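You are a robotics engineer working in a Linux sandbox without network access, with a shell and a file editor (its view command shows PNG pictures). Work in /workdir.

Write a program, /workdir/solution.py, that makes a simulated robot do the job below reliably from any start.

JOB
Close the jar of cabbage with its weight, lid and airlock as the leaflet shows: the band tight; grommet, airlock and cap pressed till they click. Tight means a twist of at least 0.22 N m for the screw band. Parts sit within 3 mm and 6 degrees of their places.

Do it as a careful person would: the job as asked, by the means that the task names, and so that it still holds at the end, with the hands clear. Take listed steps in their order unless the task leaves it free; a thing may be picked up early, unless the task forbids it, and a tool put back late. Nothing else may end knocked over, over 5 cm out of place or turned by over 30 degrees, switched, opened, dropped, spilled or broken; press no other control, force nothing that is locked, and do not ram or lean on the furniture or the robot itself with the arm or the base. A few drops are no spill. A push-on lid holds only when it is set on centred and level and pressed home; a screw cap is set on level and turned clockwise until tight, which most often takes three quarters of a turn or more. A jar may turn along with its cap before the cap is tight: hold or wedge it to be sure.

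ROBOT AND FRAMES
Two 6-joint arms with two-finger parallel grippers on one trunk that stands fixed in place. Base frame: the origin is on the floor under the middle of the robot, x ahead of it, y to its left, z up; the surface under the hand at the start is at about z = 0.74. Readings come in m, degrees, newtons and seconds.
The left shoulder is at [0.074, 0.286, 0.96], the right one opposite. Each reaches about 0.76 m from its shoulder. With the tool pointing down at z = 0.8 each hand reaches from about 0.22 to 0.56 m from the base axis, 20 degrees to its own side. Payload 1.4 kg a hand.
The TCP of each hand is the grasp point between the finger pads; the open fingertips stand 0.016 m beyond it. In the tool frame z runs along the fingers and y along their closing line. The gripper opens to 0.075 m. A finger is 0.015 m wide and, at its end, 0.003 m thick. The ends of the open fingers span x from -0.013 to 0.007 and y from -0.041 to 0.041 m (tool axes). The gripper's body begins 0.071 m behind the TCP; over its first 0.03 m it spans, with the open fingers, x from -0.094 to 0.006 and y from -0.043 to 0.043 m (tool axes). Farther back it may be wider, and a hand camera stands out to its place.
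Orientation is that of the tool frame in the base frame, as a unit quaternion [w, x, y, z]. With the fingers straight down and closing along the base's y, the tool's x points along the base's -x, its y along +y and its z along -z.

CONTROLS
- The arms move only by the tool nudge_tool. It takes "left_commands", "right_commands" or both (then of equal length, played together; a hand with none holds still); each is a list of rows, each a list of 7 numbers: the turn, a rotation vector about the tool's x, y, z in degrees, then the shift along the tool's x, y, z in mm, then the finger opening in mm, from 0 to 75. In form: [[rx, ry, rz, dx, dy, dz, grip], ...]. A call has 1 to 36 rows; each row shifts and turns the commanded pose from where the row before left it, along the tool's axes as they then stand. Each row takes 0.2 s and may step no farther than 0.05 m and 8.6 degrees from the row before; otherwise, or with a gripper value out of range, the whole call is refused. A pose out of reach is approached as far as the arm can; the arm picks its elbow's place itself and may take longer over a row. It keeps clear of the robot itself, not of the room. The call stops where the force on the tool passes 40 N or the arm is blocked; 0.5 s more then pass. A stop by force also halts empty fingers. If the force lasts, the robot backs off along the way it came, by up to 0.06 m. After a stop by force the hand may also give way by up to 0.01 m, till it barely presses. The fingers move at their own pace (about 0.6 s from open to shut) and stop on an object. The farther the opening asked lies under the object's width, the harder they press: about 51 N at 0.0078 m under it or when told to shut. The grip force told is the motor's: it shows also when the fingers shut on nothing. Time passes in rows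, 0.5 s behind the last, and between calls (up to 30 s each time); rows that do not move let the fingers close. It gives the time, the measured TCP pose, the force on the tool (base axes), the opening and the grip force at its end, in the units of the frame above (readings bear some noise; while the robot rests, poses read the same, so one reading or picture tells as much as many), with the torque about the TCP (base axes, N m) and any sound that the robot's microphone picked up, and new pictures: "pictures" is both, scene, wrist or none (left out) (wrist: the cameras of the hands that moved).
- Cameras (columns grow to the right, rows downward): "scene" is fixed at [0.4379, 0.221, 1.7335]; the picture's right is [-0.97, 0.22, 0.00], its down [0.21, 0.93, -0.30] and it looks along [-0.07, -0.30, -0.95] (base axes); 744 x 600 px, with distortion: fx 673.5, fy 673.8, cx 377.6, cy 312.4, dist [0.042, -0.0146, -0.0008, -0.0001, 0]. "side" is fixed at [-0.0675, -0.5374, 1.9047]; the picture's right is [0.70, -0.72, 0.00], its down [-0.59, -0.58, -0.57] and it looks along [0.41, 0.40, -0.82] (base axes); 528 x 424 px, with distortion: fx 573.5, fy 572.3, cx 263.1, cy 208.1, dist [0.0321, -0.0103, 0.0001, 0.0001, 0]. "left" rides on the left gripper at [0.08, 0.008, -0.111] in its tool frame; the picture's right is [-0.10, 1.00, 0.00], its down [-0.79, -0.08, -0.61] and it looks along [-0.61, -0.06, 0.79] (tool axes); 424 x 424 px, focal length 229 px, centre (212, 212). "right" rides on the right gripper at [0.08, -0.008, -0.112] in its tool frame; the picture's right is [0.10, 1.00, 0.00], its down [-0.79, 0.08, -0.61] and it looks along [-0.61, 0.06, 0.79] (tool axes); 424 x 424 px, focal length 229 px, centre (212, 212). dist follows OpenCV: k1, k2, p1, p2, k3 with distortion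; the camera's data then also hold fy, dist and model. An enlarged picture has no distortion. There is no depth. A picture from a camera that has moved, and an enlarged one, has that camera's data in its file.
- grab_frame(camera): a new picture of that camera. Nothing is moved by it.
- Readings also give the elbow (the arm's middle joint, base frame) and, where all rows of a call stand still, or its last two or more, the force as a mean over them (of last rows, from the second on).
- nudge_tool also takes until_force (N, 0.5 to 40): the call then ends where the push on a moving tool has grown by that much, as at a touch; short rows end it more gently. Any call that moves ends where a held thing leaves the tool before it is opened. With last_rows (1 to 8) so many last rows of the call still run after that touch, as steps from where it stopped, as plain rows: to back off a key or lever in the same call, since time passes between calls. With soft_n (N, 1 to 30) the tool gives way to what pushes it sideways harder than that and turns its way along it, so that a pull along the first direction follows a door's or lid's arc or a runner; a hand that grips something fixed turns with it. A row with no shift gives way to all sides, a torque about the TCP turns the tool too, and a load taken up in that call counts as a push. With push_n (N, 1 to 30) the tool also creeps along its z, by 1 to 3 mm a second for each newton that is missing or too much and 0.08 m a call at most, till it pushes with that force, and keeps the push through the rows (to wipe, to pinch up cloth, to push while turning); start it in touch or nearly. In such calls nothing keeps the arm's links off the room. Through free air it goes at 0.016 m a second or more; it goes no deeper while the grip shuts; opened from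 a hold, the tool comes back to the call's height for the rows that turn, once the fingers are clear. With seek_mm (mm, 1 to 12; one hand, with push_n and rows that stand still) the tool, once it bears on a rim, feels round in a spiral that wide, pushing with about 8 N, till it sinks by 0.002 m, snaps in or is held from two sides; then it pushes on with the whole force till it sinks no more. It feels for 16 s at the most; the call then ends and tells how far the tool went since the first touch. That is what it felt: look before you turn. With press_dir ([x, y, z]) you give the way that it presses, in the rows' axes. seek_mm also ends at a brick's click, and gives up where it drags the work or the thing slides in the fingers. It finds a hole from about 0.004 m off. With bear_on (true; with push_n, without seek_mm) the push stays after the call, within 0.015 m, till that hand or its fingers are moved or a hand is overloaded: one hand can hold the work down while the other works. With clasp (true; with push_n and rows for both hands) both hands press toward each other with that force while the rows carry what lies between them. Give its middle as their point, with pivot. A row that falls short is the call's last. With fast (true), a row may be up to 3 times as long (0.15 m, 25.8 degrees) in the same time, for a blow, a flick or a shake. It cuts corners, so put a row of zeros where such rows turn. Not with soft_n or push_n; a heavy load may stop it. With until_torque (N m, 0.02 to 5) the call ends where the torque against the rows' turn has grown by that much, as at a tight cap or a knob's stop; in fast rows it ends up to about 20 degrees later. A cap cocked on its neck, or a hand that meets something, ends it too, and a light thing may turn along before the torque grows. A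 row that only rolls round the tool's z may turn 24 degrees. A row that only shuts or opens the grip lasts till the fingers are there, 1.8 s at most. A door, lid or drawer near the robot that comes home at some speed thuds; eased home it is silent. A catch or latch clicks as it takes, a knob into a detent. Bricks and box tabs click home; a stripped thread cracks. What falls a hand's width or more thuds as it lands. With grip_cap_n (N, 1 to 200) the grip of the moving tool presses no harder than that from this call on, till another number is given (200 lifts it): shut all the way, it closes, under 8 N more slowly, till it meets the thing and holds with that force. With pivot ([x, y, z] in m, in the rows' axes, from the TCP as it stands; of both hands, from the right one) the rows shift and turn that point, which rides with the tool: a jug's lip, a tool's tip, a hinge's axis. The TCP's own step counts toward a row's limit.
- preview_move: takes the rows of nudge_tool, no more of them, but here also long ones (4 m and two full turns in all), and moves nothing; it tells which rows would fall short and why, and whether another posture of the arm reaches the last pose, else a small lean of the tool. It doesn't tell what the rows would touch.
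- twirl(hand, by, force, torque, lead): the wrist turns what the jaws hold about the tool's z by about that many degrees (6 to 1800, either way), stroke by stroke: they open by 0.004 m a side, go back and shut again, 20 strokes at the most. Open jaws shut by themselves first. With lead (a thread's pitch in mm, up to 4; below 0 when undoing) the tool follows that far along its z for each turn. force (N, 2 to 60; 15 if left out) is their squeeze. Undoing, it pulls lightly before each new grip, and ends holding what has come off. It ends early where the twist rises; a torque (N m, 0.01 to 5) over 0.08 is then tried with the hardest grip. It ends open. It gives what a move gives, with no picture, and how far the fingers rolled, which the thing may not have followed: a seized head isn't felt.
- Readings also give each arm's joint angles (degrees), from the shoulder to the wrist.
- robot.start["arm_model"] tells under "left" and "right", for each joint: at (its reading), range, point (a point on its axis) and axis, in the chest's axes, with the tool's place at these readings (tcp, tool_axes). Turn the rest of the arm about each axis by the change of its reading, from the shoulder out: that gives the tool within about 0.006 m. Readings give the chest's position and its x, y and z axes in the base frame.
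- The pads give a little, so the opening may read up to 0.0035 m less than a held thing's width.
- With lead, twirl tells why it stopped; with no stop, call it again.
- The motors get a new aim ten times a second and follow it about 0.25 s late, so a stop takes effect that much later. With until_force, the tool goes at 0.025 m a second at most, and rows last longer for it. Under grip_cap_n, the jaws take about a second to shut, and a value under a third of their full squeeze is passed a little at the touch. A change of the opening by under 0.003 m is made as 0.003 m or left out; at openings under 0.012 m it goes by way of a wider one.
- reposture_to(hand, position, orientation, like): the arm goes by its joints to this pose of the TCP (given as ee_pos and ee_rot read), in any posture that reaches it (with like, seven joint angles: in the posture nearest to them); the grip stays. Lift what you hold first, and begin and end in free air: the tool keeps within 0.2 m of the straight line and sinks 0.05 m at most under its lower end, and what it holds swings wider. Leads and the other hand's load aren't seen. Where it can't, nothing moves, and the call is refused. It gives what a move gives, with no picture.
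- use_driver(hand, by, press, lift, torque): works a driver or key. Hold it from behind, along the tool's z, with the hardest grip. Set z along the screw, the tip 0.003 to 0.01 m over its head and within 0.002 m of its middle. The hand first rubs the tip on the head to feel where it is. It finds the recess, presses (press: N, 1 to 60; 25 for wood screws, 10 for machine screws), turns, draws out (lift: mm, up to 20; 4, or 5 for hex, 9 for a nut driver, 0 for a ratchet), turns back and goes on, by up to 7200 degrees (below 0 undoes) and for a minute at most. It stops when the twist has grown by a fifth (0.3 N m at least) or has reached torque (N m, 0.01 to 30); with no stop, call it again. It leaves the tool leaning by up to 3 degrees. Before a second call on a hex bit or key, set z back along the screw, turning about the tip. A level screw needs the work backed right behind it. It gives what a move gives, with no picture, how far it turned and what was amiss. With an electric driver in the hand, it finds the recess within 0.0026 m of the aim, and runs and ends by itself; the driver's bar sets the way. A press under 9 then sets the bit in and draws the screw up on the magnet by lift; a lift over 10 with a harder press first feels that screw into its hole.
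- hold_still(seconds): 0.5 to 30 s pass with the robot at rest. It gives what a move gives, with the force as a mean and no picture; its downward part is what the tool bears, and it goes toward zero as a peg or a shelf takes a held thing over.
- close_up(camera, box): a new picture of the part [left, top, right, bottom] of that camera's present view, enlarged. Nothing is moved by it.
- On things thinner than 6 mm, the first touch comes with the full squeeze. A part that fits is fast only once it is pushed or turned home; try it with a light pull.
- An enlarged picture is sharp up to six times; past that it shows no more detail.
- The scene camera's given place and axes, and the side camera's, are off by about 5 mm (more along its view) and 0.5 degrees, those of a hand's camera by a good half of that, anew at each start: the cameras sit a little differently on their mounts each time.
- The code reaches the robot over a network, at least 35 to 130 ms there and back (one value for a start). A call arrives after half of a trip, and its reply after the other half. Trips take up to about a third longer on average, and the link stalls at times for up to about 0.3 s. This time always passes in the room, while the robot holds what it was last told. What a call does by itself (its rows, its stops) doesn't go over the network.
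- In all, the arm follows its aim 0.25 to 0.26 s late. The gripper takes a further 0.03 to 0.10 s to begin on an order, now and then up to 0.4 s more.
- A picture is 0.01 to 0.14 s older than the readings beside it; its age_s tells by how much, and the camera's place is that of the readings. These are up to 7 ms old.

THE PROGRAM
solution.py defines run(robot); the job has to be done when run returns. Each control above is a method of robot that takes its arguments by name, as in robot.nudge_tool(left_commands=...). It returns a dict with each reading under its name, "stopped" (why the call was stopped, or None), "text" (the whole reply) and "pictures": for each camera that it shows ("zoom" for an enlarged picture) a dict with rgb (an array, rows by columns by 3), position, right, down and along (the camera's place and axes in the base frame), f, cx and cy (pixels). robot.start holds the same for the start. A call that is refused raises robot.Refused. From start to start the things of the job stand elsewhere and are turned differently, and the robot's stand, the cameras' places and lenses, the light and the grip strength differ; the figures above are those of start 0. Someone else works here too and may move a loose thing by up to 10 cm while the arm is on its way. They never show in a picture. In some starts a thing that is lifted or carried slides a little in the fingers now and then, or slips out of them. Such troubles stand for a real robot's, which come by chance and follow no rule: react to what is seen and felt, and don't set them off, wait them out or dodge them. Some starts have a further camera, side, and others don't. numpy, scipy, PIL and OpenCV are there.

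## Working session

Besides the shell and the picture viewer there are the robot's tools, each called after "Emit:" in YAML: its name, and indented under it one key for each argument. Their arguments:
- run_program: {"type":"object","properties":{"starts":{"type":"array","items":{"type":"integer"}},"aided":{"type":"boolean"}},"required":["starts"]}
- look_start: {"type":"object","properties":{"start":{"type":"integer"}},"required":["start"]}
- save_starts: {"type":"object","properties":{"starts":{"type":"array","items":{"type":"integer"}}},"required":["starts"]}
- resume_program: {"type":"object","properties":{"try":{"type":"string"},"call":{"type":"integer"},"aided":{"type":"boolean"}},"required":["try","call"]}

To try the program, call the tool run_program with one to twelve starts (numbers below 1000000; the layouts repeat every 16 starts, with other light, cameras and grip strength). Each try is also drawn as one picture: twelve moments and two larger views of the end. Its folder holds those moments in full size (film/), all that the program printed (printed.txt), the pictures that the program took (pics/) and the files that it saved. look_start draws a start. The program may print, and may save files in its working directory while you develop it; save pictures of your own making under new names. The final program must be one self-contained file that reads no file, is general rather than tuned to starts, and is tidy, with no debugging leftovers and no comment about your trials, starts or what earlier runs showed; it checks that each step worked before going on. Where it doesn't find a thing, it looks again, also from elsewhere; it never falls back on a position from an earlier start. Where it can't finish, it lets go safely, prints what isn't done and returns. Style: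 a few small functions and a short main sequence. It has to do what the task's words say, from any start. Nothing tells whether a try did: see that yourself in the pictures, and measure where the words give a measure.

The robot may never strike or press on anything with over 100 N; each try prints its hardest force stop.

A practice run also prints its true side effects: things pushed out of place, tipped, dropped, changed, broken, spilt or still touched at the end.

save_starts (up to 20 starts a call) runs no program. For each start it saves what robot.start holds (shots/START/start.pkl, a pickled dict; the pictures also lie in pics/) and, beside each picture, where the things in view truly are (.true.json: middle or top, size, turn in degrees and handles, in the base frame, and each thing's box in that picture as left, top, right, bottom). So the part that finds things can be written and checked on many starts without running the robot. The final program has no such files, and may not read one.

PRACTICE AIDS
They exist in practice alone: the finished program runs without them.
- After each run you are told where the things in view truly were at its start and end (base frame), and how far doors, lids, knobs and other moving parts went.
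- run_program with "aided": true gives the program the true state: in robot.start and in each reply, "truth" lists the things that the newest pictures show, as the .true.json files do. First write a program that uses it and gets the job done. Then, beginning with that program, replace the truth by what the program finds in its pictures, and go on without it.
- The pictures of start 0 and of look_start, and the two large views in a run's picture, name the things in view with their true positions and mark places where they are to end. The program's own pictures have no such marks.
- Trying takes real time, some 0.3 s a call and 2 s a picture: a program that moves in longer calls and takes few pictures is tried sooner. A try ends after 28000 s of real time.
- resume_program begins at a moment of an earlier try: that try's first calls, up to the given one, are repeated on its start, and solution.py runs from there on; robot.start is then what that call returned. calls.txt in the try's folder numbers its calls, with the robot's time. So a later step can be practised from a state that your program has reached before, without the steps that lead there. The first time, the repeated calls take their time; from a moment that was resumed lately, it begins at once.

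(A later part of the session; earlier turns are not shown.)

```bash
cd /workdir; cat src/g_plan.py src/h_work.py
```

```text
# ---------------------------------------------------------------- choosing a grasp

# walls that the pads can meet (mm): from which height to which, how far off the axis their middle is, and how wide they are
Wall = namedtuple('Wall', 'low high offset width')
WALLS = {'weight': [Wall(12, 21, 0, 14), Wall(1, 10, 0, 42)], 'ring': [Wall(5, 9, 22.5, 7), Wall(5, 9, -22.5, 7)],
         'lid': [Wall(7, 16, 0, 25), Wall(5, 7, 0, 52)], 'band': [Wall(0, 20, 0, 60)],
         'grommet': [Wall(8, 17, 0, 21), Wall(2, 8, 0, 14)], 'body': [Wall(20, 74, 0, 34)],
         'bell': [Wall(0, 31, 0, 22)], 'cap': [Wall(0, 12, 0, 41)]}
SQUEEZE = {'weight': 25, 'ring': 15, 'lid': 25, 'band': 25, 'grommet': 15, 'body': 15, 'bell': 10, 'cap': 15}  # N

# what a part sits on; the heights of its foot above that one's foot (mm): at the first touch, when let go, and when home
Seat = namedtuple('Seat', 'base touch release home')
SEATS = {'weight': Seat('jar', 162, 141, 137.7), 'ring': Seat('jar', 162, 159, 157), 'lid': Seat('ring', 9, 4, 4),
         'band': Seat('jar', 168, 154, 150), 'grommet': Seat('lid', 16, 10, 8), 'body': Seat('grommet', 17, 6, 3),
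         'bell': Seat('body', 74, 50, 26), 'cap': Seat('body', 74, 68, 64)}

Grasps = namedtuple('Grasps', 'poses width opening merit')  # tool poses in a part's frame, by way of holding and by spin
Move = namedtuple('Move', 'value arm width opening pick put place')  # tool poses in the part's frame; where the part goes


def mouth(room, name):
    return carry(room[name], UP * SHAPES[name].height / 2)


def seat_pose(room, name, height):
    """The pose of a part whose foot stands this many mm above the foot of its base."""
    base = SEATS[name].base
    return frame(p=mouth(room, base) + UP * (height * MM - SHAPES[base].height + SHAPES[name].height / 2))


def backed(T, distance):
    return shifted(T, -distance * T[..., :3, 2])


@cache
def grasps(name):
    """The ways to hold a part; their merit grows with the length of wall that lies well within the pads."""
    shape, ways = SHAPES[name], []
    for wall in WALLS[name]:
        opening = min(wall.width + (10 if wall.width < 15 else 14), 75) * MM
        balls, line = hand_balls(opening), np.arange(wall.low + 0.25, wall.high, 0.5)[:, None] * UP * MM - UP * shape.height / 2
        for lean, height, depth in product(np.arange(-144, 145, 6) * RAD, np.linspace(0.1, 0.9, 3 + len(line) // 40), (2, 4, 7, 12)):
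            R = leaning(0.0, lean)
            G = frame(R, line[int(height * len(line))] + (R[:, 1] * wall.offset + R[:, 2] * (depth - 16)) * MM)
            x, _, z = carry(np.linalg.inv(G), line).T / MM
            cover = 0.5 * np.clip(np.min([7.5 - x, 0.55 * (16 - z), 0.7 * (x - Fingers.section(z)[0]) + 1.5], 0), 0, 4).sum()
            if cover > 2.5 and min((shape.gap(carry(backed(G, d), balls[:, :3])) - balls[:, 3]).min() for d in (0, 0.01, 0.02)) > MM:
                ways.append((G, wall.width * MM, opening, 0.5 * np.log(min(cover, 60) / 20) - 0.8 * abs(lean - 15 * RAD)))
    G, width, opening, merit = map(np.array, zip(*ways))
    return Grasps(frame(rot(np.outer(np.arange(0, 360, 12) * RAD, UP))) @ G[:, None], width, opening, merit)


def rate(arms, room, name, T, wanted=True):
    """How well each arm can take a part at T or leave it there, by way and by spin; -inf where it can't."""
    ways, others = grasps(name), room.without(name)
    poses, values = T @ ways.poses, np.full((len(arms), *ways.poses.shape[:2]), -np.inf)
    for width, opening in set(zip(ways.width, ways.opening)):
        balls = hand_balls(opening)
        lowest = (poses[..., 2, :] @ np.c_[balls[:, :3], np.ones(len(balls))].T - balls[:, 3]).min(-1)
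        tried = np.nonzero(((ways.width == width) & wanted)[:, None] & (lowest > TABLE) & (poses[..., 2, 2] < 0.2))
        tool = poses[tried]
        stops = np.array([tool, backed(tool, 0.025), backed(tool, 0.06), shifted(tool, 0.04 * UP)])
        postures = np.array([arm.solve(stops) for arm in arms])
        free = leeway(postures).min(1)
        gap = np.where(free.max(0) > 2 * RAD, 3 * MM, 0)
        for stop, hand in zip([*stops, tool], [balls[::5], balls[::2], balls[::2], hand_balls(width)[::2], balls]):
            alive = gap > 0.5 * MM
            gap[alive] = np.minimum(gap[alive], (others.gap(carry(stop[alive], hand[:, :3])) - hand[:, 3]).min(-1))
        wrist = 0.5 * postures[:, 0, :, 4] ** 2 + 0.15 * postures[:, 0, :, 5] ** 2
        values[:, tried[0], tried[1]] = np.where((gap > 0.5 * MM) & (free > 2 * RAD),
                                                 0.3 * gap / MM + 3 * np.minimum(free, 0.15) - wrist, -np.inf)
    return values


def rate_seat(arms, room, name):
    """As rate; a grasp counts less the nearer the seat comes to the rim of the hand's picture."""
    seat = SEATS[name]
    below = np.linalg.inv(grasps(name).poses[:, 0] @ arms[0].mount) @ np.r_[0, 0, -SHAPES[name].height / 2 - 0.01, 1]
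    aside = angle(unit(below[:, :3]), UP) / RAD
    return rate(arms, room, name, seat_pose(room, name, seat.release), aside < 34) - 0.06 * np.maximum(aside - 18, 0)[:, None]


def best_move(arms, name, here, there, place=None):
    ways = grasps(name)
    value = here.max(2) + there.max(2) + ways.merit
    a, w = np.unravel_index(value.argmax(), value.shape)
    return Move(value[a, w], arms[a], ways.width[w], ways.opening[w],
                ways.poses[w, here[a, w].argmax()], ways.poses[w, there[a, w].argmax()], place)


def plan(arms, room, name):
    """The best way to take a part to its seat."""
    seat = rate_seat(arms, room, name)
    move = best_move(arms, name, rate(arms, room, name, room[name], seat.max((0, 2)) > -np.inf), seat)
    if move.value == -np.inf:
        raise Failed(f'no way to grasp the {name}')
    return move
# ---------------------------------------------------------------- finding the things

def find(camera, room, name, overview):
    matches = []
    for _, spot in zip(range(4), spots(overview, room, name)):
        matches.append(recognise([camera.look(spot, max(0.06, 1.3 * SHAPES[name].size))], room, name, spot)[0])
        if matches[-1].share > 0.7 or name in ('leaflet', 'jar'):
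            break
    return max(matches, key=lambda m: m.evidence).pose


def survey(scene):
    room, overview = Room(), scene.look()
    for name in BOARDS:
        room[name] = find(scene, room, name, overview)
    sight = np.mean([unit(room[name][:3, 3] - overview.eye) for name in BOARDS], 0)
    scene.gains = balance(overview, room)
    scene.shift = sight / sight[2] * np.average([TABLE + Board.height / 2 - room[name][2, 3] for name in BOARDS], weights=[2, 1])
    overview = scene.look()
    for name in BOARDS:
        room[name] = room.rested(name, shifted(room[name], scene.shift), overview.eye)
    for name in ['leaflet', 'jar', 'cap', 'bell', 'ring', 'band', 'lid', 'weight', 'body', 'grommet']:
        room[name] = find(scene, room, name, overview)
    return room


def look_closely(arms, room, name, views):
    """A picture of a part from near by, from a side that the other views don't show."""
    point, options = room[name][:3, 3], []
    seen_from = unit(point - np.array([view.eye for view in views]))
    for arm in arms:
        postures, sights = arm.vantages(room, point, [30, 42, 55], [0.2, 0.25])
        rays = point - sights[:, None] * np.arange(0.03, 0.2, 0.01)[:, None]
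        unhindered = np.minimum(room.without(name).gap(rays).min(1) / SHAPES[name].size, 0.8)
        value = 2 * unhindered - (sights @ seen_from.T).max(1) - 3 * norm((arm.pose(postures) @ arm.mount)[:, :3, 3] - point)
        options += [(v, arm, q) for v, q in zip(value - 0.4 * postures[:, 4] ** 2 - abs(point[1] - shoulder(arm.side)[1]), postures)]
    if not options:
        raise Failed(f'no hand gets near the {name}')
    _, arm, q = max(options, key=lambda option: option[0])
    arm.other.park(room)
    arm.travel(room, q)
    arm.find_itself(room)
    return arm.look_at(room, name, 0.025)


def warm_up(arm, room):
    """Finds the errors of an arm's readings by looking at the boards from several postures."""
    arm.find_fingers()
    near, far = sorted(room.ground().values(), key=lambda T: -T[1, 3] * SIDES[arm.side])
    for board, dip, distance, swing in ((near, 55, 0.38, 0), (near, 40, 0.3, 35), (far, 45, 0.34, 0), (near, 55, 0.28, -25)):
        postures, sights = arm.vantages(room, board[:3, 3], dip + np.array([-10, 0, 10]), [distance, distance + 0.05])
        if len(postures):
            wish = rot(swing * RAD * UP) @ unit((board[:3, 3] - shoulder(arm.side)) * [1, 1, 0]) - UP * np.tan(dip * RAD)
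            arm.travel(room, postures[np.argmax(sights @ wish)])
            arm.find_itself(room)
    arm.park(room)


# ---------------------------------------------------------------- handling a part

def nearest_spin(T, G, tool):
    """The tool pose with the grasp G on a part at T, spun about the part's axis so as to be nearest to a given one."""
    M = G[:3, :3] @ tool[:3, :3].T @ T[:3, :3]
    return T @ frame(rot(UP * np.arctan2(M[0, 1] - M[1, 0], M[0, 0] + M[1, 1]))) @ G


def take(room, name, move):
    arm, shape = move.arm, SHAPES[name]
    arm.other.park(room)
    arm.grip = move.opening
    tool = room[name] @ move.pick
    arm.travel(room, arm.solve(backed(tool, 0.06)))
    arm.find_itself(room)
    view = arm.look_at(room, name, 0.02)
    T = sweep(view, shape, [room[name]], 0.015, 0.3)[0]
    room[name] = fit([view], shape, room.rested(name, T, view.eye), belief([0.005, 0.005, 0.001], 0.02, axis=T[:3, 2])).pose
    tool = nearest_spin(room[name], move.pick, tool)
    arm.settle(backed(tool, 0.025), 1.5 * MM)
    arm.settle(backed(tool, 0.003), 1.5 * MM)
    arm.settle(tool)
    arm.set_grip(max(move.width - 0.005, 0), SQUEEZE[name])
    arm.move([arm.aim] * 2)
    arm.load = name, np.linalg.inv(arm.pose()) @ room.pop(name)
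    arm.glide(shifted(tool, 0.04 * UP))


def with_load(room, arm):
    return Room(room, **{arm.load[0]: arm.pose() @ arm.load[1]}) if arm.load else room


def watch(arm, room, point):
    """Puts an arm's camera where it sees a point from the side of the other one's."""
    theirs = unit((point - arm.other.place()[:3, 3]) * [1, 1, 0])
    arm.grip = 0.075
    postures, sights = arm.vantages(room, point, [10, 20, 30], [0.24, 0.28, 0.33])
    if not len(postures):
        raise Failed(f'the {arm.side} arm finds no place to watch from')
    distances = norm((arm.pose(postures) @ arm.mount)[:, :3, 3] - point)
    arm.travel(room, postures[np.argmin((sights @ theirs) ** 2 + 2 * distances + 0.2 * postures[:, 4] ** 2 + np.abs(sights[:, 2] + 0.34))])


def register(arm, room, reach, top):
    """A picture of the jar from its neck up to the height top, by which the arm's position is corrected; or None."""
    (stack, T), low = room.stack(), TABLE + 0.125
    view = arm.look(np.r_[T[:2, 3], (low + top) / 2], max(0.055, (top - low) / 2 + 0.008))
    view.screens += [(SHAPES[a.load[0]], a.pose() @ a.load[1]) for a in (arm, arm.other) if a.load]
    tried = sweep(view, stack, [shifted(T, unit(T[:3, 3] - view.eye) * d * reach) for d in (-0.6, -0.3, 0, 0.3, 0.6)], reach, 0.3)
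    match = fit([view], stack, tried[0], belief(0.005, 0.01))
    if match.share > 0.55:
        arm.shift = arm.shift + (T - match.pose)[:3, 3]
        view.camera = arm.place()
        return view


def measure(views, room, name, reach, turns=(np.zeros(3),)):
    """The pose of a part on or over the jar that lies within reach of where it is thought to be."""
    shape, T = SHAPES[name], room[name]
    for view in views:
        view.screens = [s for s in view.screens if isinstance(s[0], Fingers)]
        view.screens += [(SHAPES[other], room[other]) for other in room.stacked() if other != name]
    if reach < 2 * MM:
        return fit(views, shape, T, belief([reach, reach, 0.3 * reach], 0.01, axis=T[:3, 2]), slack=MM)
    for view in views * 2:
        T = sweep(view, shape, [turned(T, turn, T[:3, 3]) for turn in turns], reach, 0.25)[0]
    T = fit(views, shape, T, belief(reach, 0.1, axis=T[:3, 2]), slack=2 * MM).pose
    return fit(views, shape, T, belief(reach, 0.1, axis=T[:3, 2]), slack=0.7 * MM)


def sight(arm, room, reach):
    """Measures where the held part is with respect to its seat."""
    name, base = arm.load[0], SEATS[arm.load[0]].base
    views = [register(a, room, reach, mouth(with_load(room, arm), name)[2]) for a in (arm, arm.other)]
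    if None in views:
        raise Failed('the jar is not where it was')
    if base != 'jar':
        room[base] = measure(views, with_load(room, arm), base, MM).pose
    match = measure(views, with_load(room, arm), name, reach, np.outer([0, -0.12, 0.12], arm.pose()[:3, 1]))
    if match.share < 0.45:
        raise Failed(f'the {name} is not seen in the fingers')
    arm.load = name, np.linalg.inv(arm.pose()) @ match.pose


def over(arm, room, height):
    """The tool pose at which the held part is upright over its seat, its foot at this height."""
    name, held = arm.load
    return nearest_spin(seat_pose(room, name, height), np.linalg.inv(held), arm.goal)


def line_up(room, name, move):
    arm, seat = move.arm, SEATS[name]
    T = seat_pose(room, name, seat.touch + 15)
    arm.travel(room, arm.solve(nearest_spin(T, np.linalg.inv(arm.load[1]), T @ move.put)))
    watch(arm.other, with_load(room, arm), mouth(room, seat.base))
    sight(arm, room, 0.018)
    arm.settle(over(arm, room, seat.touch + 10), 1.5 * MM)
    centre(arm, room)


def centre(arm, room):
    for _ in range(6):
        T = over(arm, room, SEATS[arm.load[0]].touch + 5)
        arm.settle(T, 0.7 * MM)
        sight(arm, room, 0.005)
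        error = difference(over(arm, room, 0), arm.pose())
        if norm(error[:2]) < 0.7 * MM and norm(error[3:5]) < 1.5 * RAD:
            return


def lower(arm, room, start, end):
    for height in np.linspace(start, end, 2 + int((start - end) / 2.5)):
        T = over(arm, room, height)
        arm.glide(T)
        arm.correct(0.6 * difference(T, arm.pose()) * [1, 1, height > SEATS[arm.load[0]].touch + 1, 0.5, 0.5, 0.5])


def let_go(arm, room, opening):
    name = arm.load[0]
    room[name], arm.load = arm.pose() @ arm.load[1], None
    arm.move([arm.joints + arm.lead], 10 * MM)
    arm.set_grip(opening)
    arm.glide(backed(arm.goal, 0.04))
```

```bash
cd /workdir; for f in dev/mk.sh dev/wrap.py dev/common.py dev/phys.py dev/lib.py dev/ed.py dev/r1.py dev/r2.py dev/r3.py dev/p12.py dev/fake.py; do echo "#### $f"; cat $f; done
```

```text
#### dev/mk.sh
#!/bin/bash
# usage: mk.sh probe.py  -> solution.py = src + probe + wrapper
cd /workdir; cat src/*.py $@ dev/wrap.py > solution.py; python3 -m py_compile solution.py
#### dev/wrap.py


# ================================================================ dev wrapper
import pickle, contextlib, traceback, sys, time, zlib
np.set_printoptions(precision=2, suppress=True, linewidth=200)
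TN={'fermenting jar':'jar','clay weight':'weight','sealing ring':'ring','pierced lid':'lid','screw band':'band','rubber grommet':'grommet','airlock body':'body','float bell':'bell','airlock cap':'cap','lid board':'lid board','airlock board':'airlock board','airlock leaflet':'leaflet'}
class Spy:
    def __init__(s, robot):
        s._r = robot; s.start = robot.start; s.Refused = robot.Refused; s.n = 0; s.truth = {}
        s._f = open('log.pkl', 'wb'); s._put('start', {}, robot.start)
    def _put(s, name, kw, r):
        e = dict(r)
        if e.get('pictures'): e['pictures'] = {k: dict(p, rgb=cv2.imencode('.png', p['rgb'])[1]) for k, p in e['pictures'].items()}
        pickle.dump((name, kw, e), s._f); s._f.flush()
        for t in r.get('truth') or []:
            if t['name'] in TN: s.truth[TN[t['name']]] = t
    def __getattr__(s, name):
        def call(**kw):
            r = getattr(s._r, name)(**kw); s.n += 1; s._put(name, kw, r)
            if r.get('stopped'): print(f'  [{s.n}] stopped:', r['stopped'])
            return r
        return call
_main = run
def run(robot):
    global SPY
    with open('out.txt', 'w', buffering=1) as f, contextlib.redirect_stdout(f):
        SPY = Spy(robot); t0 = time.process_time()
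        try: _main(SPY)
        except BaseException: traceback.print_exc(file=f)
        print('calls', SPY.n, 'cpu', round(time.process_time() - t0))
_vi = View.__init__
def _init(s, *a, **k): _vi(s, *a, **k); s.gains = a[1] if len(a) > 1 else 1; s.n = SPY.n if 'SPY' in globals() else 0
View.__init__ = _init
_fit = fit
def fit(views, shape, T, prior, slack=1.5 * MM, who=None):
    m = _fit(views, shape, T, prior, slack)
    if who not in ('polish', '<genexpr>', 'recognise') and 'SPY' in globals():
        nm = lambda sh: next((k for k, v in SHAPES.items() if v is sh), None) or ([(nm(a), b) for a, b in sh.members] if hasattr(sh, 'members') else 2 * getattr(sh, 'half', 0))
        with open('fits.pkl', 'ab') as f:
            pickle.dump((who, nm(shape), [(v.n, v.camera, [(nm(a), b) for a, b in v.screens]) for v in views], T, tuple(m)), f)
    return m
def _fmt(T0,T): return difference(T,T0)/np.repeat([MM,RAD],3)
def _trace(name,after):
    f=globals().get(name)
    if f is None: return
    def g(*a,**k):
        r=f(*a,**k)
        try: after(r,*a,**k)
        except Exception as e: print('trace error',name,repr(e))
        return r
    globals()[name]=g
_last={}
_fit2=fit
def fit(views,shape,T,prior,slack=1.5*MM):
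    m=_fit2(views,shape,T,prior,slack,who=sys._getframe(1).f_code.co_name);_last.update(m=m,T=T,views=views,shape=shape);return m
_trace('register',lambda r,arm,room,*a:print(f'  [{SPY.n}] register',getattr(arm,'side','scene'),round(_last['m'].share,2),_fmt(_last['m'].pose,room.stack()[1])[:3]))
_trace('measure',lambda m,views,room,name,*a:print('      measure',name,[round(float(judge(v,SHAPES[name],m.pose)[0]),2) for v in views],_fmt(room[name],m.pose)[:5],'off seat',(m.pose-seat_pose(room,name,0))[:3,3]/MM,'tilt',round(angle(m.pose[:3,2],UP)/RAD,1)))
_trace('take',lambda r,room,name,move:print(f'  [{SPY.n}] took',name,'seen',round(_last['m'].share,2),'width',round(move.arm.width/MM,1),move.arm.reply[move.arm.side+'_grip_force']))
_trace('lower',lambda r,arm,room,a,b:print(f'  [{SPY.n}] lowered to',b,_fmt(over(arm,room,b),arm.pose())[:3],arm.reply[arm.side+'_force']))
#### dev/common.py
def tell(name):
    SPY.grab_frame(camera='scene');t=SPY.truth[name];j=SPY.truth['jar']
    print(f'  TRUTH[{SPY.n}]',name,np.array(t['centre'])*1000-np.array(j['centre'])*[1000,1000,0]-[0,0,740],'tilt',t['tilt'],'yaw',t['yaw'],t['foot_top_z'],'jar',j['centre'],j['yaw'],j['tilt'])
def setup(robot):
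    arms=[Arm(robot,s) for s in('right','left')];arms[0].other,arms[1].other=arms[1],arms[0]
    for a in arms: a.park(Room())
    global scene
    scene=Camera(robot,'scene');room=survey(scene);print('scene shift',scene.shift/MM)
    d=room['airlock board'][:3,3]-robot.truth['airlock board']['centre']
    for k in PARTS:
        t=robot.truth[k];print(k,(room[k][:3,3]-d-t['centre'])/MM,round(angle(room[k][:3,2],UP)/RAD),t['tilt'])
        if t['tilt']==0 and room[k][2,2]<.999: room[k]=frame(p=t['centre']+d)
    for a in arms: warm_up(a,room)
    room['jar']=find(scene,room,'jar',scene.look())
    return arms,room
def save(arms,room,tag):
    pickle.dump(([{k:v for k,v in a.__dict__.items() if k not in('robot','other','wide')} for a in arms],dict(room),SPY.start,SPY.n),open(f'state_{tag}.pkl','wb'));print('SAVED',tag,SPY.n)
def restore(robot,path):
    A,R,start,n=pickle.load(open(path,'rb'));robot.start=start
    arms=[Arm(robot,s) for s in('right','left')];arms[0].other,arms[1].other=arms[1],arms[0]
    for a,d in zip(arms,A): a.__dict__.update(d)
    robot.n=n;open('first.txt','w').write(str(n))
    return arms,Room(R)
def bring(arms,room,name):
    m=plan(arms,room,name);print('=====',name,m.arm.side,round(np.arctan2(-m.pick[2,0],-m.pick[2,2])/RAD),m.pick[:3,3]/MM,round(m.value,2),SPY.n)
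    take(room,name,m);assert m.arm.width>.003;line_up(room,name,m);tell(name);return m
#### dev/phys.py
def ft(arm): return np.r_[arm.reply[arm.side+'_force'],arm.reply[arm.side+'_ft_torque']]
def extra(arm): return [l for l in arm.reply['text'].split('\n') if not l.startswith(('left','right','chest','clock'))]
def ramp(arm,name,forces):
    q0=arm.joints;T0=arm.pose()
    for F in forces:
        S=T0.copy();S[2,3]=arm.pose()[2,3];q=arm.solve(S);q=q+jacobian(arm.side,q+arm.offsets)[:3].T@(-F*UP)/STIFFNESS
        ok=arm.play([q,q,q],10*MM);print('FF',F,ok,difference(arm.pose(),T0)/np.repeat([MM,RAD],3),ft(arm),arm.width,extra(arm));tell(name)
        if not ok or extra(arm) or arm.pose()[2,3]<T0[2,3]-.018: break
    arm.play([arm.joints],10*MM)
def strength(side,q,P):
    *J,tool=chain(side,q)
    lever=np.stack([np.cross(F[...,:3,:3]@a,P-F[...,:3,3])[...,2] for F,a in zip(J,AXES)],-1)
    return (.185*STIFFNESS/(np.abs(lever)+1e-6)).min(-1)
def tip_press(arms,room,name,opening):
    az,lean=(v.ravel() for v in np.meshgrid(np.arange(-180,180,10)*RAD,np.arange(5,51,2.5)*RAD));R=leaning(az,lean);tip=np.array([.006,0,.016])
    top=lambda: carry(room[name],UP*SHAPES[name].height/2)
    T=frame(R,top()-R@tip);best=[]
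    for a in arms:
        q=a.solve(T);ok=np.minimum(leeway(q),leeway(a.solve(shifted(T,.02*UP))))>2*RAD
        F=strength(a.side,q+a.offsets,top()-a.shift);v=np.where(ok,np.minimum(F,30)-12*lean,-99);i=v.argmax();best.append((v[i],a,i,F[i]))
    _,arm,i,F=max(best,key=lambda b:b[0]);print('tip press',arm.side,az[i]/RAD,lean[i]/RAD,F)
    arm.other.park(room);arm.grip=opening;arm.travel(room,arm.solve(shifted(T[i],.02*UP)))
    for gap,reach in((.02,.015),(.005,.005),(.004,.003)):
        arm.settle(shifted(T[i],gap*UP),.8*MM);register(arm,room,reach,top()[2]+.02)
    arm.settle(shifted(T[i],.004*UP),.6*MM);arm.glide(shifted(T[i],-.004*UP),2*MM);arm.look(top(),.04);print('PIC',SPY.n);tell(name);T0=arm.pose()
    for f in np.arange(4,F+.1,2):
        S=frame(T0[:3,:3],carry(arm.pose(),tip)-T0[:3,:3]@tip);q=arm.solve(S);J=jacobian(arm.side,q+arm.offsets);w=np.r_[-f*UP,np.cross(arm.pose(q)[:3,:3]@tip,-f*UP)]
        ok=arm.play([q+J.T@w/STIFFNESS]*3,10*MM);print('FF',f,ok,difference(arm.pose(),T0)/np.repeat([MM,RAD],3),ft(arm),arm.width,extra(arm));tell(name)
        if not ok or extra(arm) or arm.pose()[2,3]<T0[2,3]-.018: break
    arm.look(top(),.04);print('PIC',SPY.n)
    arm.play([arm.solve(T0)],10*MM);arm.lead*=0;arm.meant=arm.aim;arm.glide(shifted(T0,.02*UP));tell(name)
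    return arm
#### dev/lib.py
import glob,pickle,sys,json,time,os
for _f in sorted(glob.glob('/workdir/src/*.py')): exec(compile(open(_f).read(),_f,'exec'))
sys.path.insert(0,'/workdir/dev')
from mont import mont
np.set_printoptions(precision=2,suppress=True,linewidth=200)
TN={'fermenting jar':'jar','clay weight':'weight','sealing ring':'ring','pierced lid':'lid','screw band':'band','rubber grommet':'grommet','airlock body':'body','float bell':'bell','airlock cap':'cap','lid board':'lid board','airlock board':'airlock board','airlock leaflet':'leaflet'}
def truth(n):
    t={}
    for k in (n%16,n%16+16):
        for f in glob.glob(f'/workdir/shots/{k}/pics/*.true.json'):
            t.update({TN[x['name']]:x for x in json.load(open(f))['things'] if x['name'] in TN})
    return t
def overlay(v,items,crop=None,z=1,gamma=0.7):
    im=cv2.resize((255*(v.rgb/255.)**gamma).astype(np.uint8),None,fx=z,fy=z,interpolation=cv2.INTER_CUBIC)
    for sh,T in items:
        X,u,n,w,_=v.outline(sh,T)
        for p,k in zip((u+.5)*z-.5,w): cv2.circle(im,tuple(np.round(p*16).astype(int)),10,(0,255,0) if k>=1 else (255,0,255),-1,cv2.LINE_AA,4)
    if crop:
        sh,T=items[0];r=sh.size*v.scale(T[:3,3])*crop*z;c=v.pixel(T[:3,3])*z
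        im=cv2.warpAffine(im,np.array([[1,0,int(r-c[0])],[0,1,int(r-c[1])]],float),(int(2*r),int(2*r)))
    return im
def grid(v,T,R,H,k=8,gamma=.7):
    a=T[:3,2];e=unit(np.cross(a,v.eye-T[:3,3]));r,h=np.meshgrid(np.arange(-R*k,R*k)/k,np.arange((H+5)*k,-5*k,-1)/k)
    u=v.pixel(T[:3,3]+(r[...,None]*e+(h[...,None]-H/2)*a)*MM).astype(np.float32)
    im=cv2.remap((255*(v.rgb/255)**gamma).astype(np.uint8),u,None,cv2.INTER_CUBIC)
    for hh in range(0,int(H)+5,5):
        y=int((H+5-hh)*k);cv2.putText(im,str(hh),(0,y+4),0,.4,(255,255,0))
        for rr in range(-int(R//5)*5,int(R),5): cv2.circle(im,(int((R+rr)*k),y),1,(255,0,0),-1)
    return im
def sub(f,a,b):
    s=open(f).read();assert a in s,(f,a);open(f,'w').write(s.replace(a,b))
def dots(v,sh,T,crop=1.25,size=330,more=()):
    z=size/(2*crop*sh.size*v.scale(T[:3,3]));c=v.pixel(T[:3,3]);A=np.array([[z,0,size/2-c[0]*z],[0,z,size/2-c[1]*z]])
    im=cv2.warpAffine(np.clip(255*(v.rgb/255)**.8,0,255).astype(np.uint8),A,(size,size),flags=cv2.INTER_CUBIC)
    for sh,T in [(sh,T),*more]:
      X,u,n,w,_=v.outline(sh,T)
      if len(X)==0: continue
      sp=max(.13*sh.step*v.scale(T[:3,3]),1);o,s=v.crossings(u,n,int(2.5*sp)+2);m=(s*np.exp(-.5*(o/sp)**2)).max(1)
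      for p,k in zip(u@A[:,:2].T+A[:,2],m): cv2.circle(im,tuple(np.round(p*16).astype(int)),20,(int(255*(1-k)),int(255*k),0),-1,cv2.LINE_AA,4)
    return im
def load(run):
    L=[];f=open(f'/workdir/runs/{run}/log.pkl','rb')
    while True:
        try: e=pickle.load(f)
        except Exception: return L
        for p in (e[2].get('pictures') or {}).values(): p['rgb']=cv2.imdecode(p['rgb'],1)
        L.append(e)
def shape_of(k): return SHAPES[k] if isinstance(k,str) else Stack([(shape_of(a),b) for a,b in k]) if isinstance(k,list) else Fingers(k)
def fits(run):
    L=load(run);out=[];f=open(f'/workdir/runs/{run}/fits.pkl','rb');sh=shape_of
    first=int(open(f'/workdir/runs/{run}/first.txt').read()) if os.path.exists(f'/workdir/runs/{run}/first.txt') else 0
    while True:
        try: who,name,V,T,m=pickle.load(f)
        except EOFError: return out
        views=[]
        for n,C,S in V:
            v=View(L[n-first][2]['pictures']['zoom']);v.camera=C;v.screens=[(sh(a),b) for a,b in S];v.n=n;views.append(v)
        out.append((who,name,views,T,Match(*m)))
def state(path):
    A,R,start,n=pickle.load(open(path,'rb'))
    class Rb: pass
    r=Rb();r.start=start
    arms=[Arm(r,s) for s in('right','left')];arms[0].other,arms[1].other=arms[1],arms[0]
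    for a,d in zip(arms,A): a.__dict__.update(d)
    return arms,Room(R)
def show(run,pick=lambda who,name,n:True,size=330,cols=4,crop=1.3):
    ims=[];lab=[]
    for who,name,V,T,m in fits(run):
        nm=name if isinstance(name,str) else 'stack' if isinstance(name,list) else 'fingers'
        if pick(who,nm,V[0].n):
            for v in V: ims.append(dots(v,shape_of(name),m.pose,crop=crop,size=size));lab.append(f'{v.n} {who} {nm} {m.share:.2f}')
    mont(ims,'/tmp/m.png',cols,size,lab)
def dataset(n):
    run=os.path.basename(glob.glob(f'/workdir/runs/0[23][90]_start{n}')[0]);L=load(run)
    room,surveyed,tr,d,data=pickle.load(open(f'/workdir/runs/{run}/views.pkl','rb'));out={}
    for k,V in data.items():
        out[k]=[]
        for i,C,g,S in V:
            v=View(L[i][2]['pictures']['zoom'],g);v.camera=C;v.screens=[(shape_of(a),b) for a,b in S];v.n=i;out[k].append(v)
    return Room(room),out,{TN[t['name']]:t for t in L[0][2]['truth']},L
#### dev/ed.py
def sub(f,a,b):
    f='/workdir/'+f;s=open(f).read();assert a in s,(f,a);open(f,'w').write(s.replace(a,b))
def cut(f,a,b,new):
    f='/workdir/'+f;s=open(f).read();i=s.index(a);j=s.index(b,i+1) if b else len(s);open(f,'w').write(s[:i]+new+s[j:])
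#### dev/r1.py
exec(open('/workdir/dev/lib.py').read());cv2.setNumThreads(1)
res={}
for n in map(int,sys.argv[1:]):
    room,data,tr,L=dataset(n);tr=truth(n)
    for k in PARTS:
        line=f'{n} {k:8s} t{tr[k]["tilt"]:<3}'
        for m in (2,3):
            t0=time.time();M=recognise(data[k][:m],room,k,room[k][:3,3]);b=M[0];riv=next((x for x in M if angle(x.pose[:3,2],b.pose[:3,2])>25*RAD),None)
            ti=angle(b.pose[:3,2],UP)/RAD;res[n,k,m]=M
            line+=f' | {ti:4.0f} {"BAD" if abs(ti-tr[k]["tilt"])>6 else "   "} sh {b.share:.2f} ev {b.evidence:5.1f} riv {riv.evidence:5.1f} t{angle(riv.pose[:3,2],UP)/RAD:<4.0f} {time.time()-t0:.1f}s'
        print(line,flush=True)
pickle.dump({k:[tuple(m) for m in M] for k,M in res.items()},open(f'/tmp/res{sys.argv[1]}.pkl','wb'))
#### dev/r2.py
exec(open('/workdir/dev/lib.py').read())
ims=[];lab=[]
for a in sys.argv[1:]:
    n,k=a.split(':');room,data,tr,L=dataset(int(n));sh=SHAPES[k]
    b=recognise(data[k],room,k,room[k][:3,3])[0]
    for v in data[k]:
        T=sweep(v,sh,[b.pose],.025,.25)[0];m=fit([v],sh,T,belief(.01,.01,axis=T[:3,2]))
        ims.append(dots(v,sh,m.pose,1.6,260));d=(m.pose-b.pose)[:3,3]@v.R/MM;lab.append(f'{a} {m.share:.2f} {d.round()}')
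mont(ims,'/tmp/m.png',6,260,lab)
#### dev/r3.py
exec(open('/workdir/dev/lib.py').read());cv2.setNumThreads(1)
allerr=[]
for n in map(int,sys.argv[1:]):
    room,data,tr,L=dataset(n);tr=truth(n);run=glob.glob(f'/workdir/runs/0[23][90]_start{n}')[0]
    old,_=state(run+'/state_end.pkl')
    class Rb:
        start=L[0][2]
        def close_up(s,**k): return s.r
    rb=Rb();arms={s:Arm(rb,s) for s in SIDES};arms['left'].other,arms['right'].other=arms['right'],arms['left']
    for a in old: arms[a.side].mount=a.mount
    for k in PARTS:
        M=recognise(data[k][:1],room,k,room[k][:3,3]);m=next((m for m in M if abs(angle(m.pose[:3,2],UP)/RAD-tr[k]['tilt'])<7),None)
        if m: room[k]=m.pose
    tag={v.n:(k,v) for k,V in data.items() for v in V[1:]};line=[];new={}
    for i,(nm,kw,r) in enumerate(L):
        if nm=='nudge_tool':
            for a in arms.values(): a.note(r)
        if nm=='close_up' and kw['camera'] in arms:
            a=arms[kw['camera']];rb.r=r
            if kw['box']==[0,0,424,424] and i not in tag: c=len(a.sightings);a.find_itself(room);got=len(a.sightings)-c
            elif i in tag:
                k=tag[i][0];v=a.look_at(room,k,.025);sh=SHAPES[k];new[i]=(v.camera,a.gains,v.screens)
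                T=sweep(v,sh,[room[k]],.025,.25)[0];m=fit([v],sh,room.rested(k,T,v.eye),belief([.005,.005,.001],.02,axis=T[:3,2]))
                f=fit([v],sh,m.pose,belief(.01,.02,axis=T[:3,2]))
                e=norm((m.pose-room[k])[:3,3])/MM;dd=(f.pose-m.pose)[:3,3]@v.R[:,2]/MM;allerr.append((PARTS.index(k),got,e,dd,m.share,f.share))
                if e>4 or m.share<.55: line.append(f'{k}@{i}{a.side[0]}{got} e{e:.0f} d{dd:.0f} {m.share:.2f}')
    print(n,[len(a.sightings) for a in arms.values()],line,flush=True)
    nm=lambda sh: next((k for k,v in SHAPES.items() if v is sh),None) or 2*sh.half
    pickle.dump((dict(room),{i:(C,g,[(nm(a),b) for a,b in S]) for i,(C,g,S) in new.items()}),open(run+'/recal.pkl','wb'))
A=np.array(allerr)
for j,k in enumerate(PARTS):
    B=A[(A[:,0]==j)&(A[:,4]>.5)];print(k,len(B),'err med',np.median(B[:,2]).round(1),'depth by size',np.median(B[:,3]).round(1),B[:,3].std().round(1),'share',np.percentile(B[:,4],[10,50]))
#### dev/p12.py
def run(robot):
    arms=[Arm(robot,s) for s in('right','left')];arms[0].other,arms[1].other=arms[1],arms[0]
    for a in arms: a.park(Room())
    scene=Camera(robot,'scene');room=survey(scene);print('scene shift',scene.shift/MM)
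    d=room['airlock board'][:3,3]-robot.truth['airlock board']['centre'] if 'airlock board' in robot.truth else room['lid board'][:3,3]-robot.truth['lid board']['centre']
    surveyed=Room(room);data={}
    for k in PARTS+['jar']:
        t=robot.truth[k];e=(room[k][:3,3]-d-t['centre'])/MM;print(k,e,round(angle(room[k][:3,2],UP)/RAD),t['tilt'])
        if norm(e)>12: room[k]=frame(p=t['centre']+d);print('   WRONG PLACE')
        if k!='jar': data[k]=[scene.look_at(room,k,.025)]
    for a in arms: warm_up(a,room);a.set_grip(.075)
    for k in sorted(PARTS,key=lambda k:room[k][1,3]):
        for i in range(2): data[k].append(look_closely(arms,room,k,data[k]))
        print(k,[round(float(v.ray(v.extent/2)[2]),2) for v in data[k]],robot.truth[k]['centre'])
    for a in arms: a.park(room)
    robot.grab_frame(camera='scene')
    nm=lambda sh: next((k for k,v in SHAPES.items() if v is sh),None) or 2*sh.half
    pickle.dump((dict(room),dict(surveyed),robot.truth,d,{k:[(v.n,v.camera,v.gains,[(nm(a),b) for a,b in v.screens]) for v in V] for k,V in data.items()}),open('views.pkl','wb'))
    save(arms,room,'end')
#### dev/fake.py
"""Kinematic stand-in for the robot: catches plain coding errors before a run. usage: fake.py RUN (start pictures from that run)"""
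import sys,os
exec(open('/workdir/dev/lib.py').read())
L=load(sys.argv[1]);os.makedirs('/tmp/fake',exist_ok=True);os.chdir('/tmp/fake')
class Replay:
    Refused=ValueError
    def __init__(s): s.start=L[0][2];s.k=0
    def __getattr__(s,name):
        def call(**kw):
            s.k+=1
            if s.k>=len(L) or L[s.k][0]!=name: raise SystemExit(f'replay ends at {s.k} {name}')
            return L[s.k][2]
        return call
g={};exec(compile(open('/workdir/solution.py').read(),'/workdir/solution.py','exec'),g);g['run'](Replay());print(open('out.txt').read())
```

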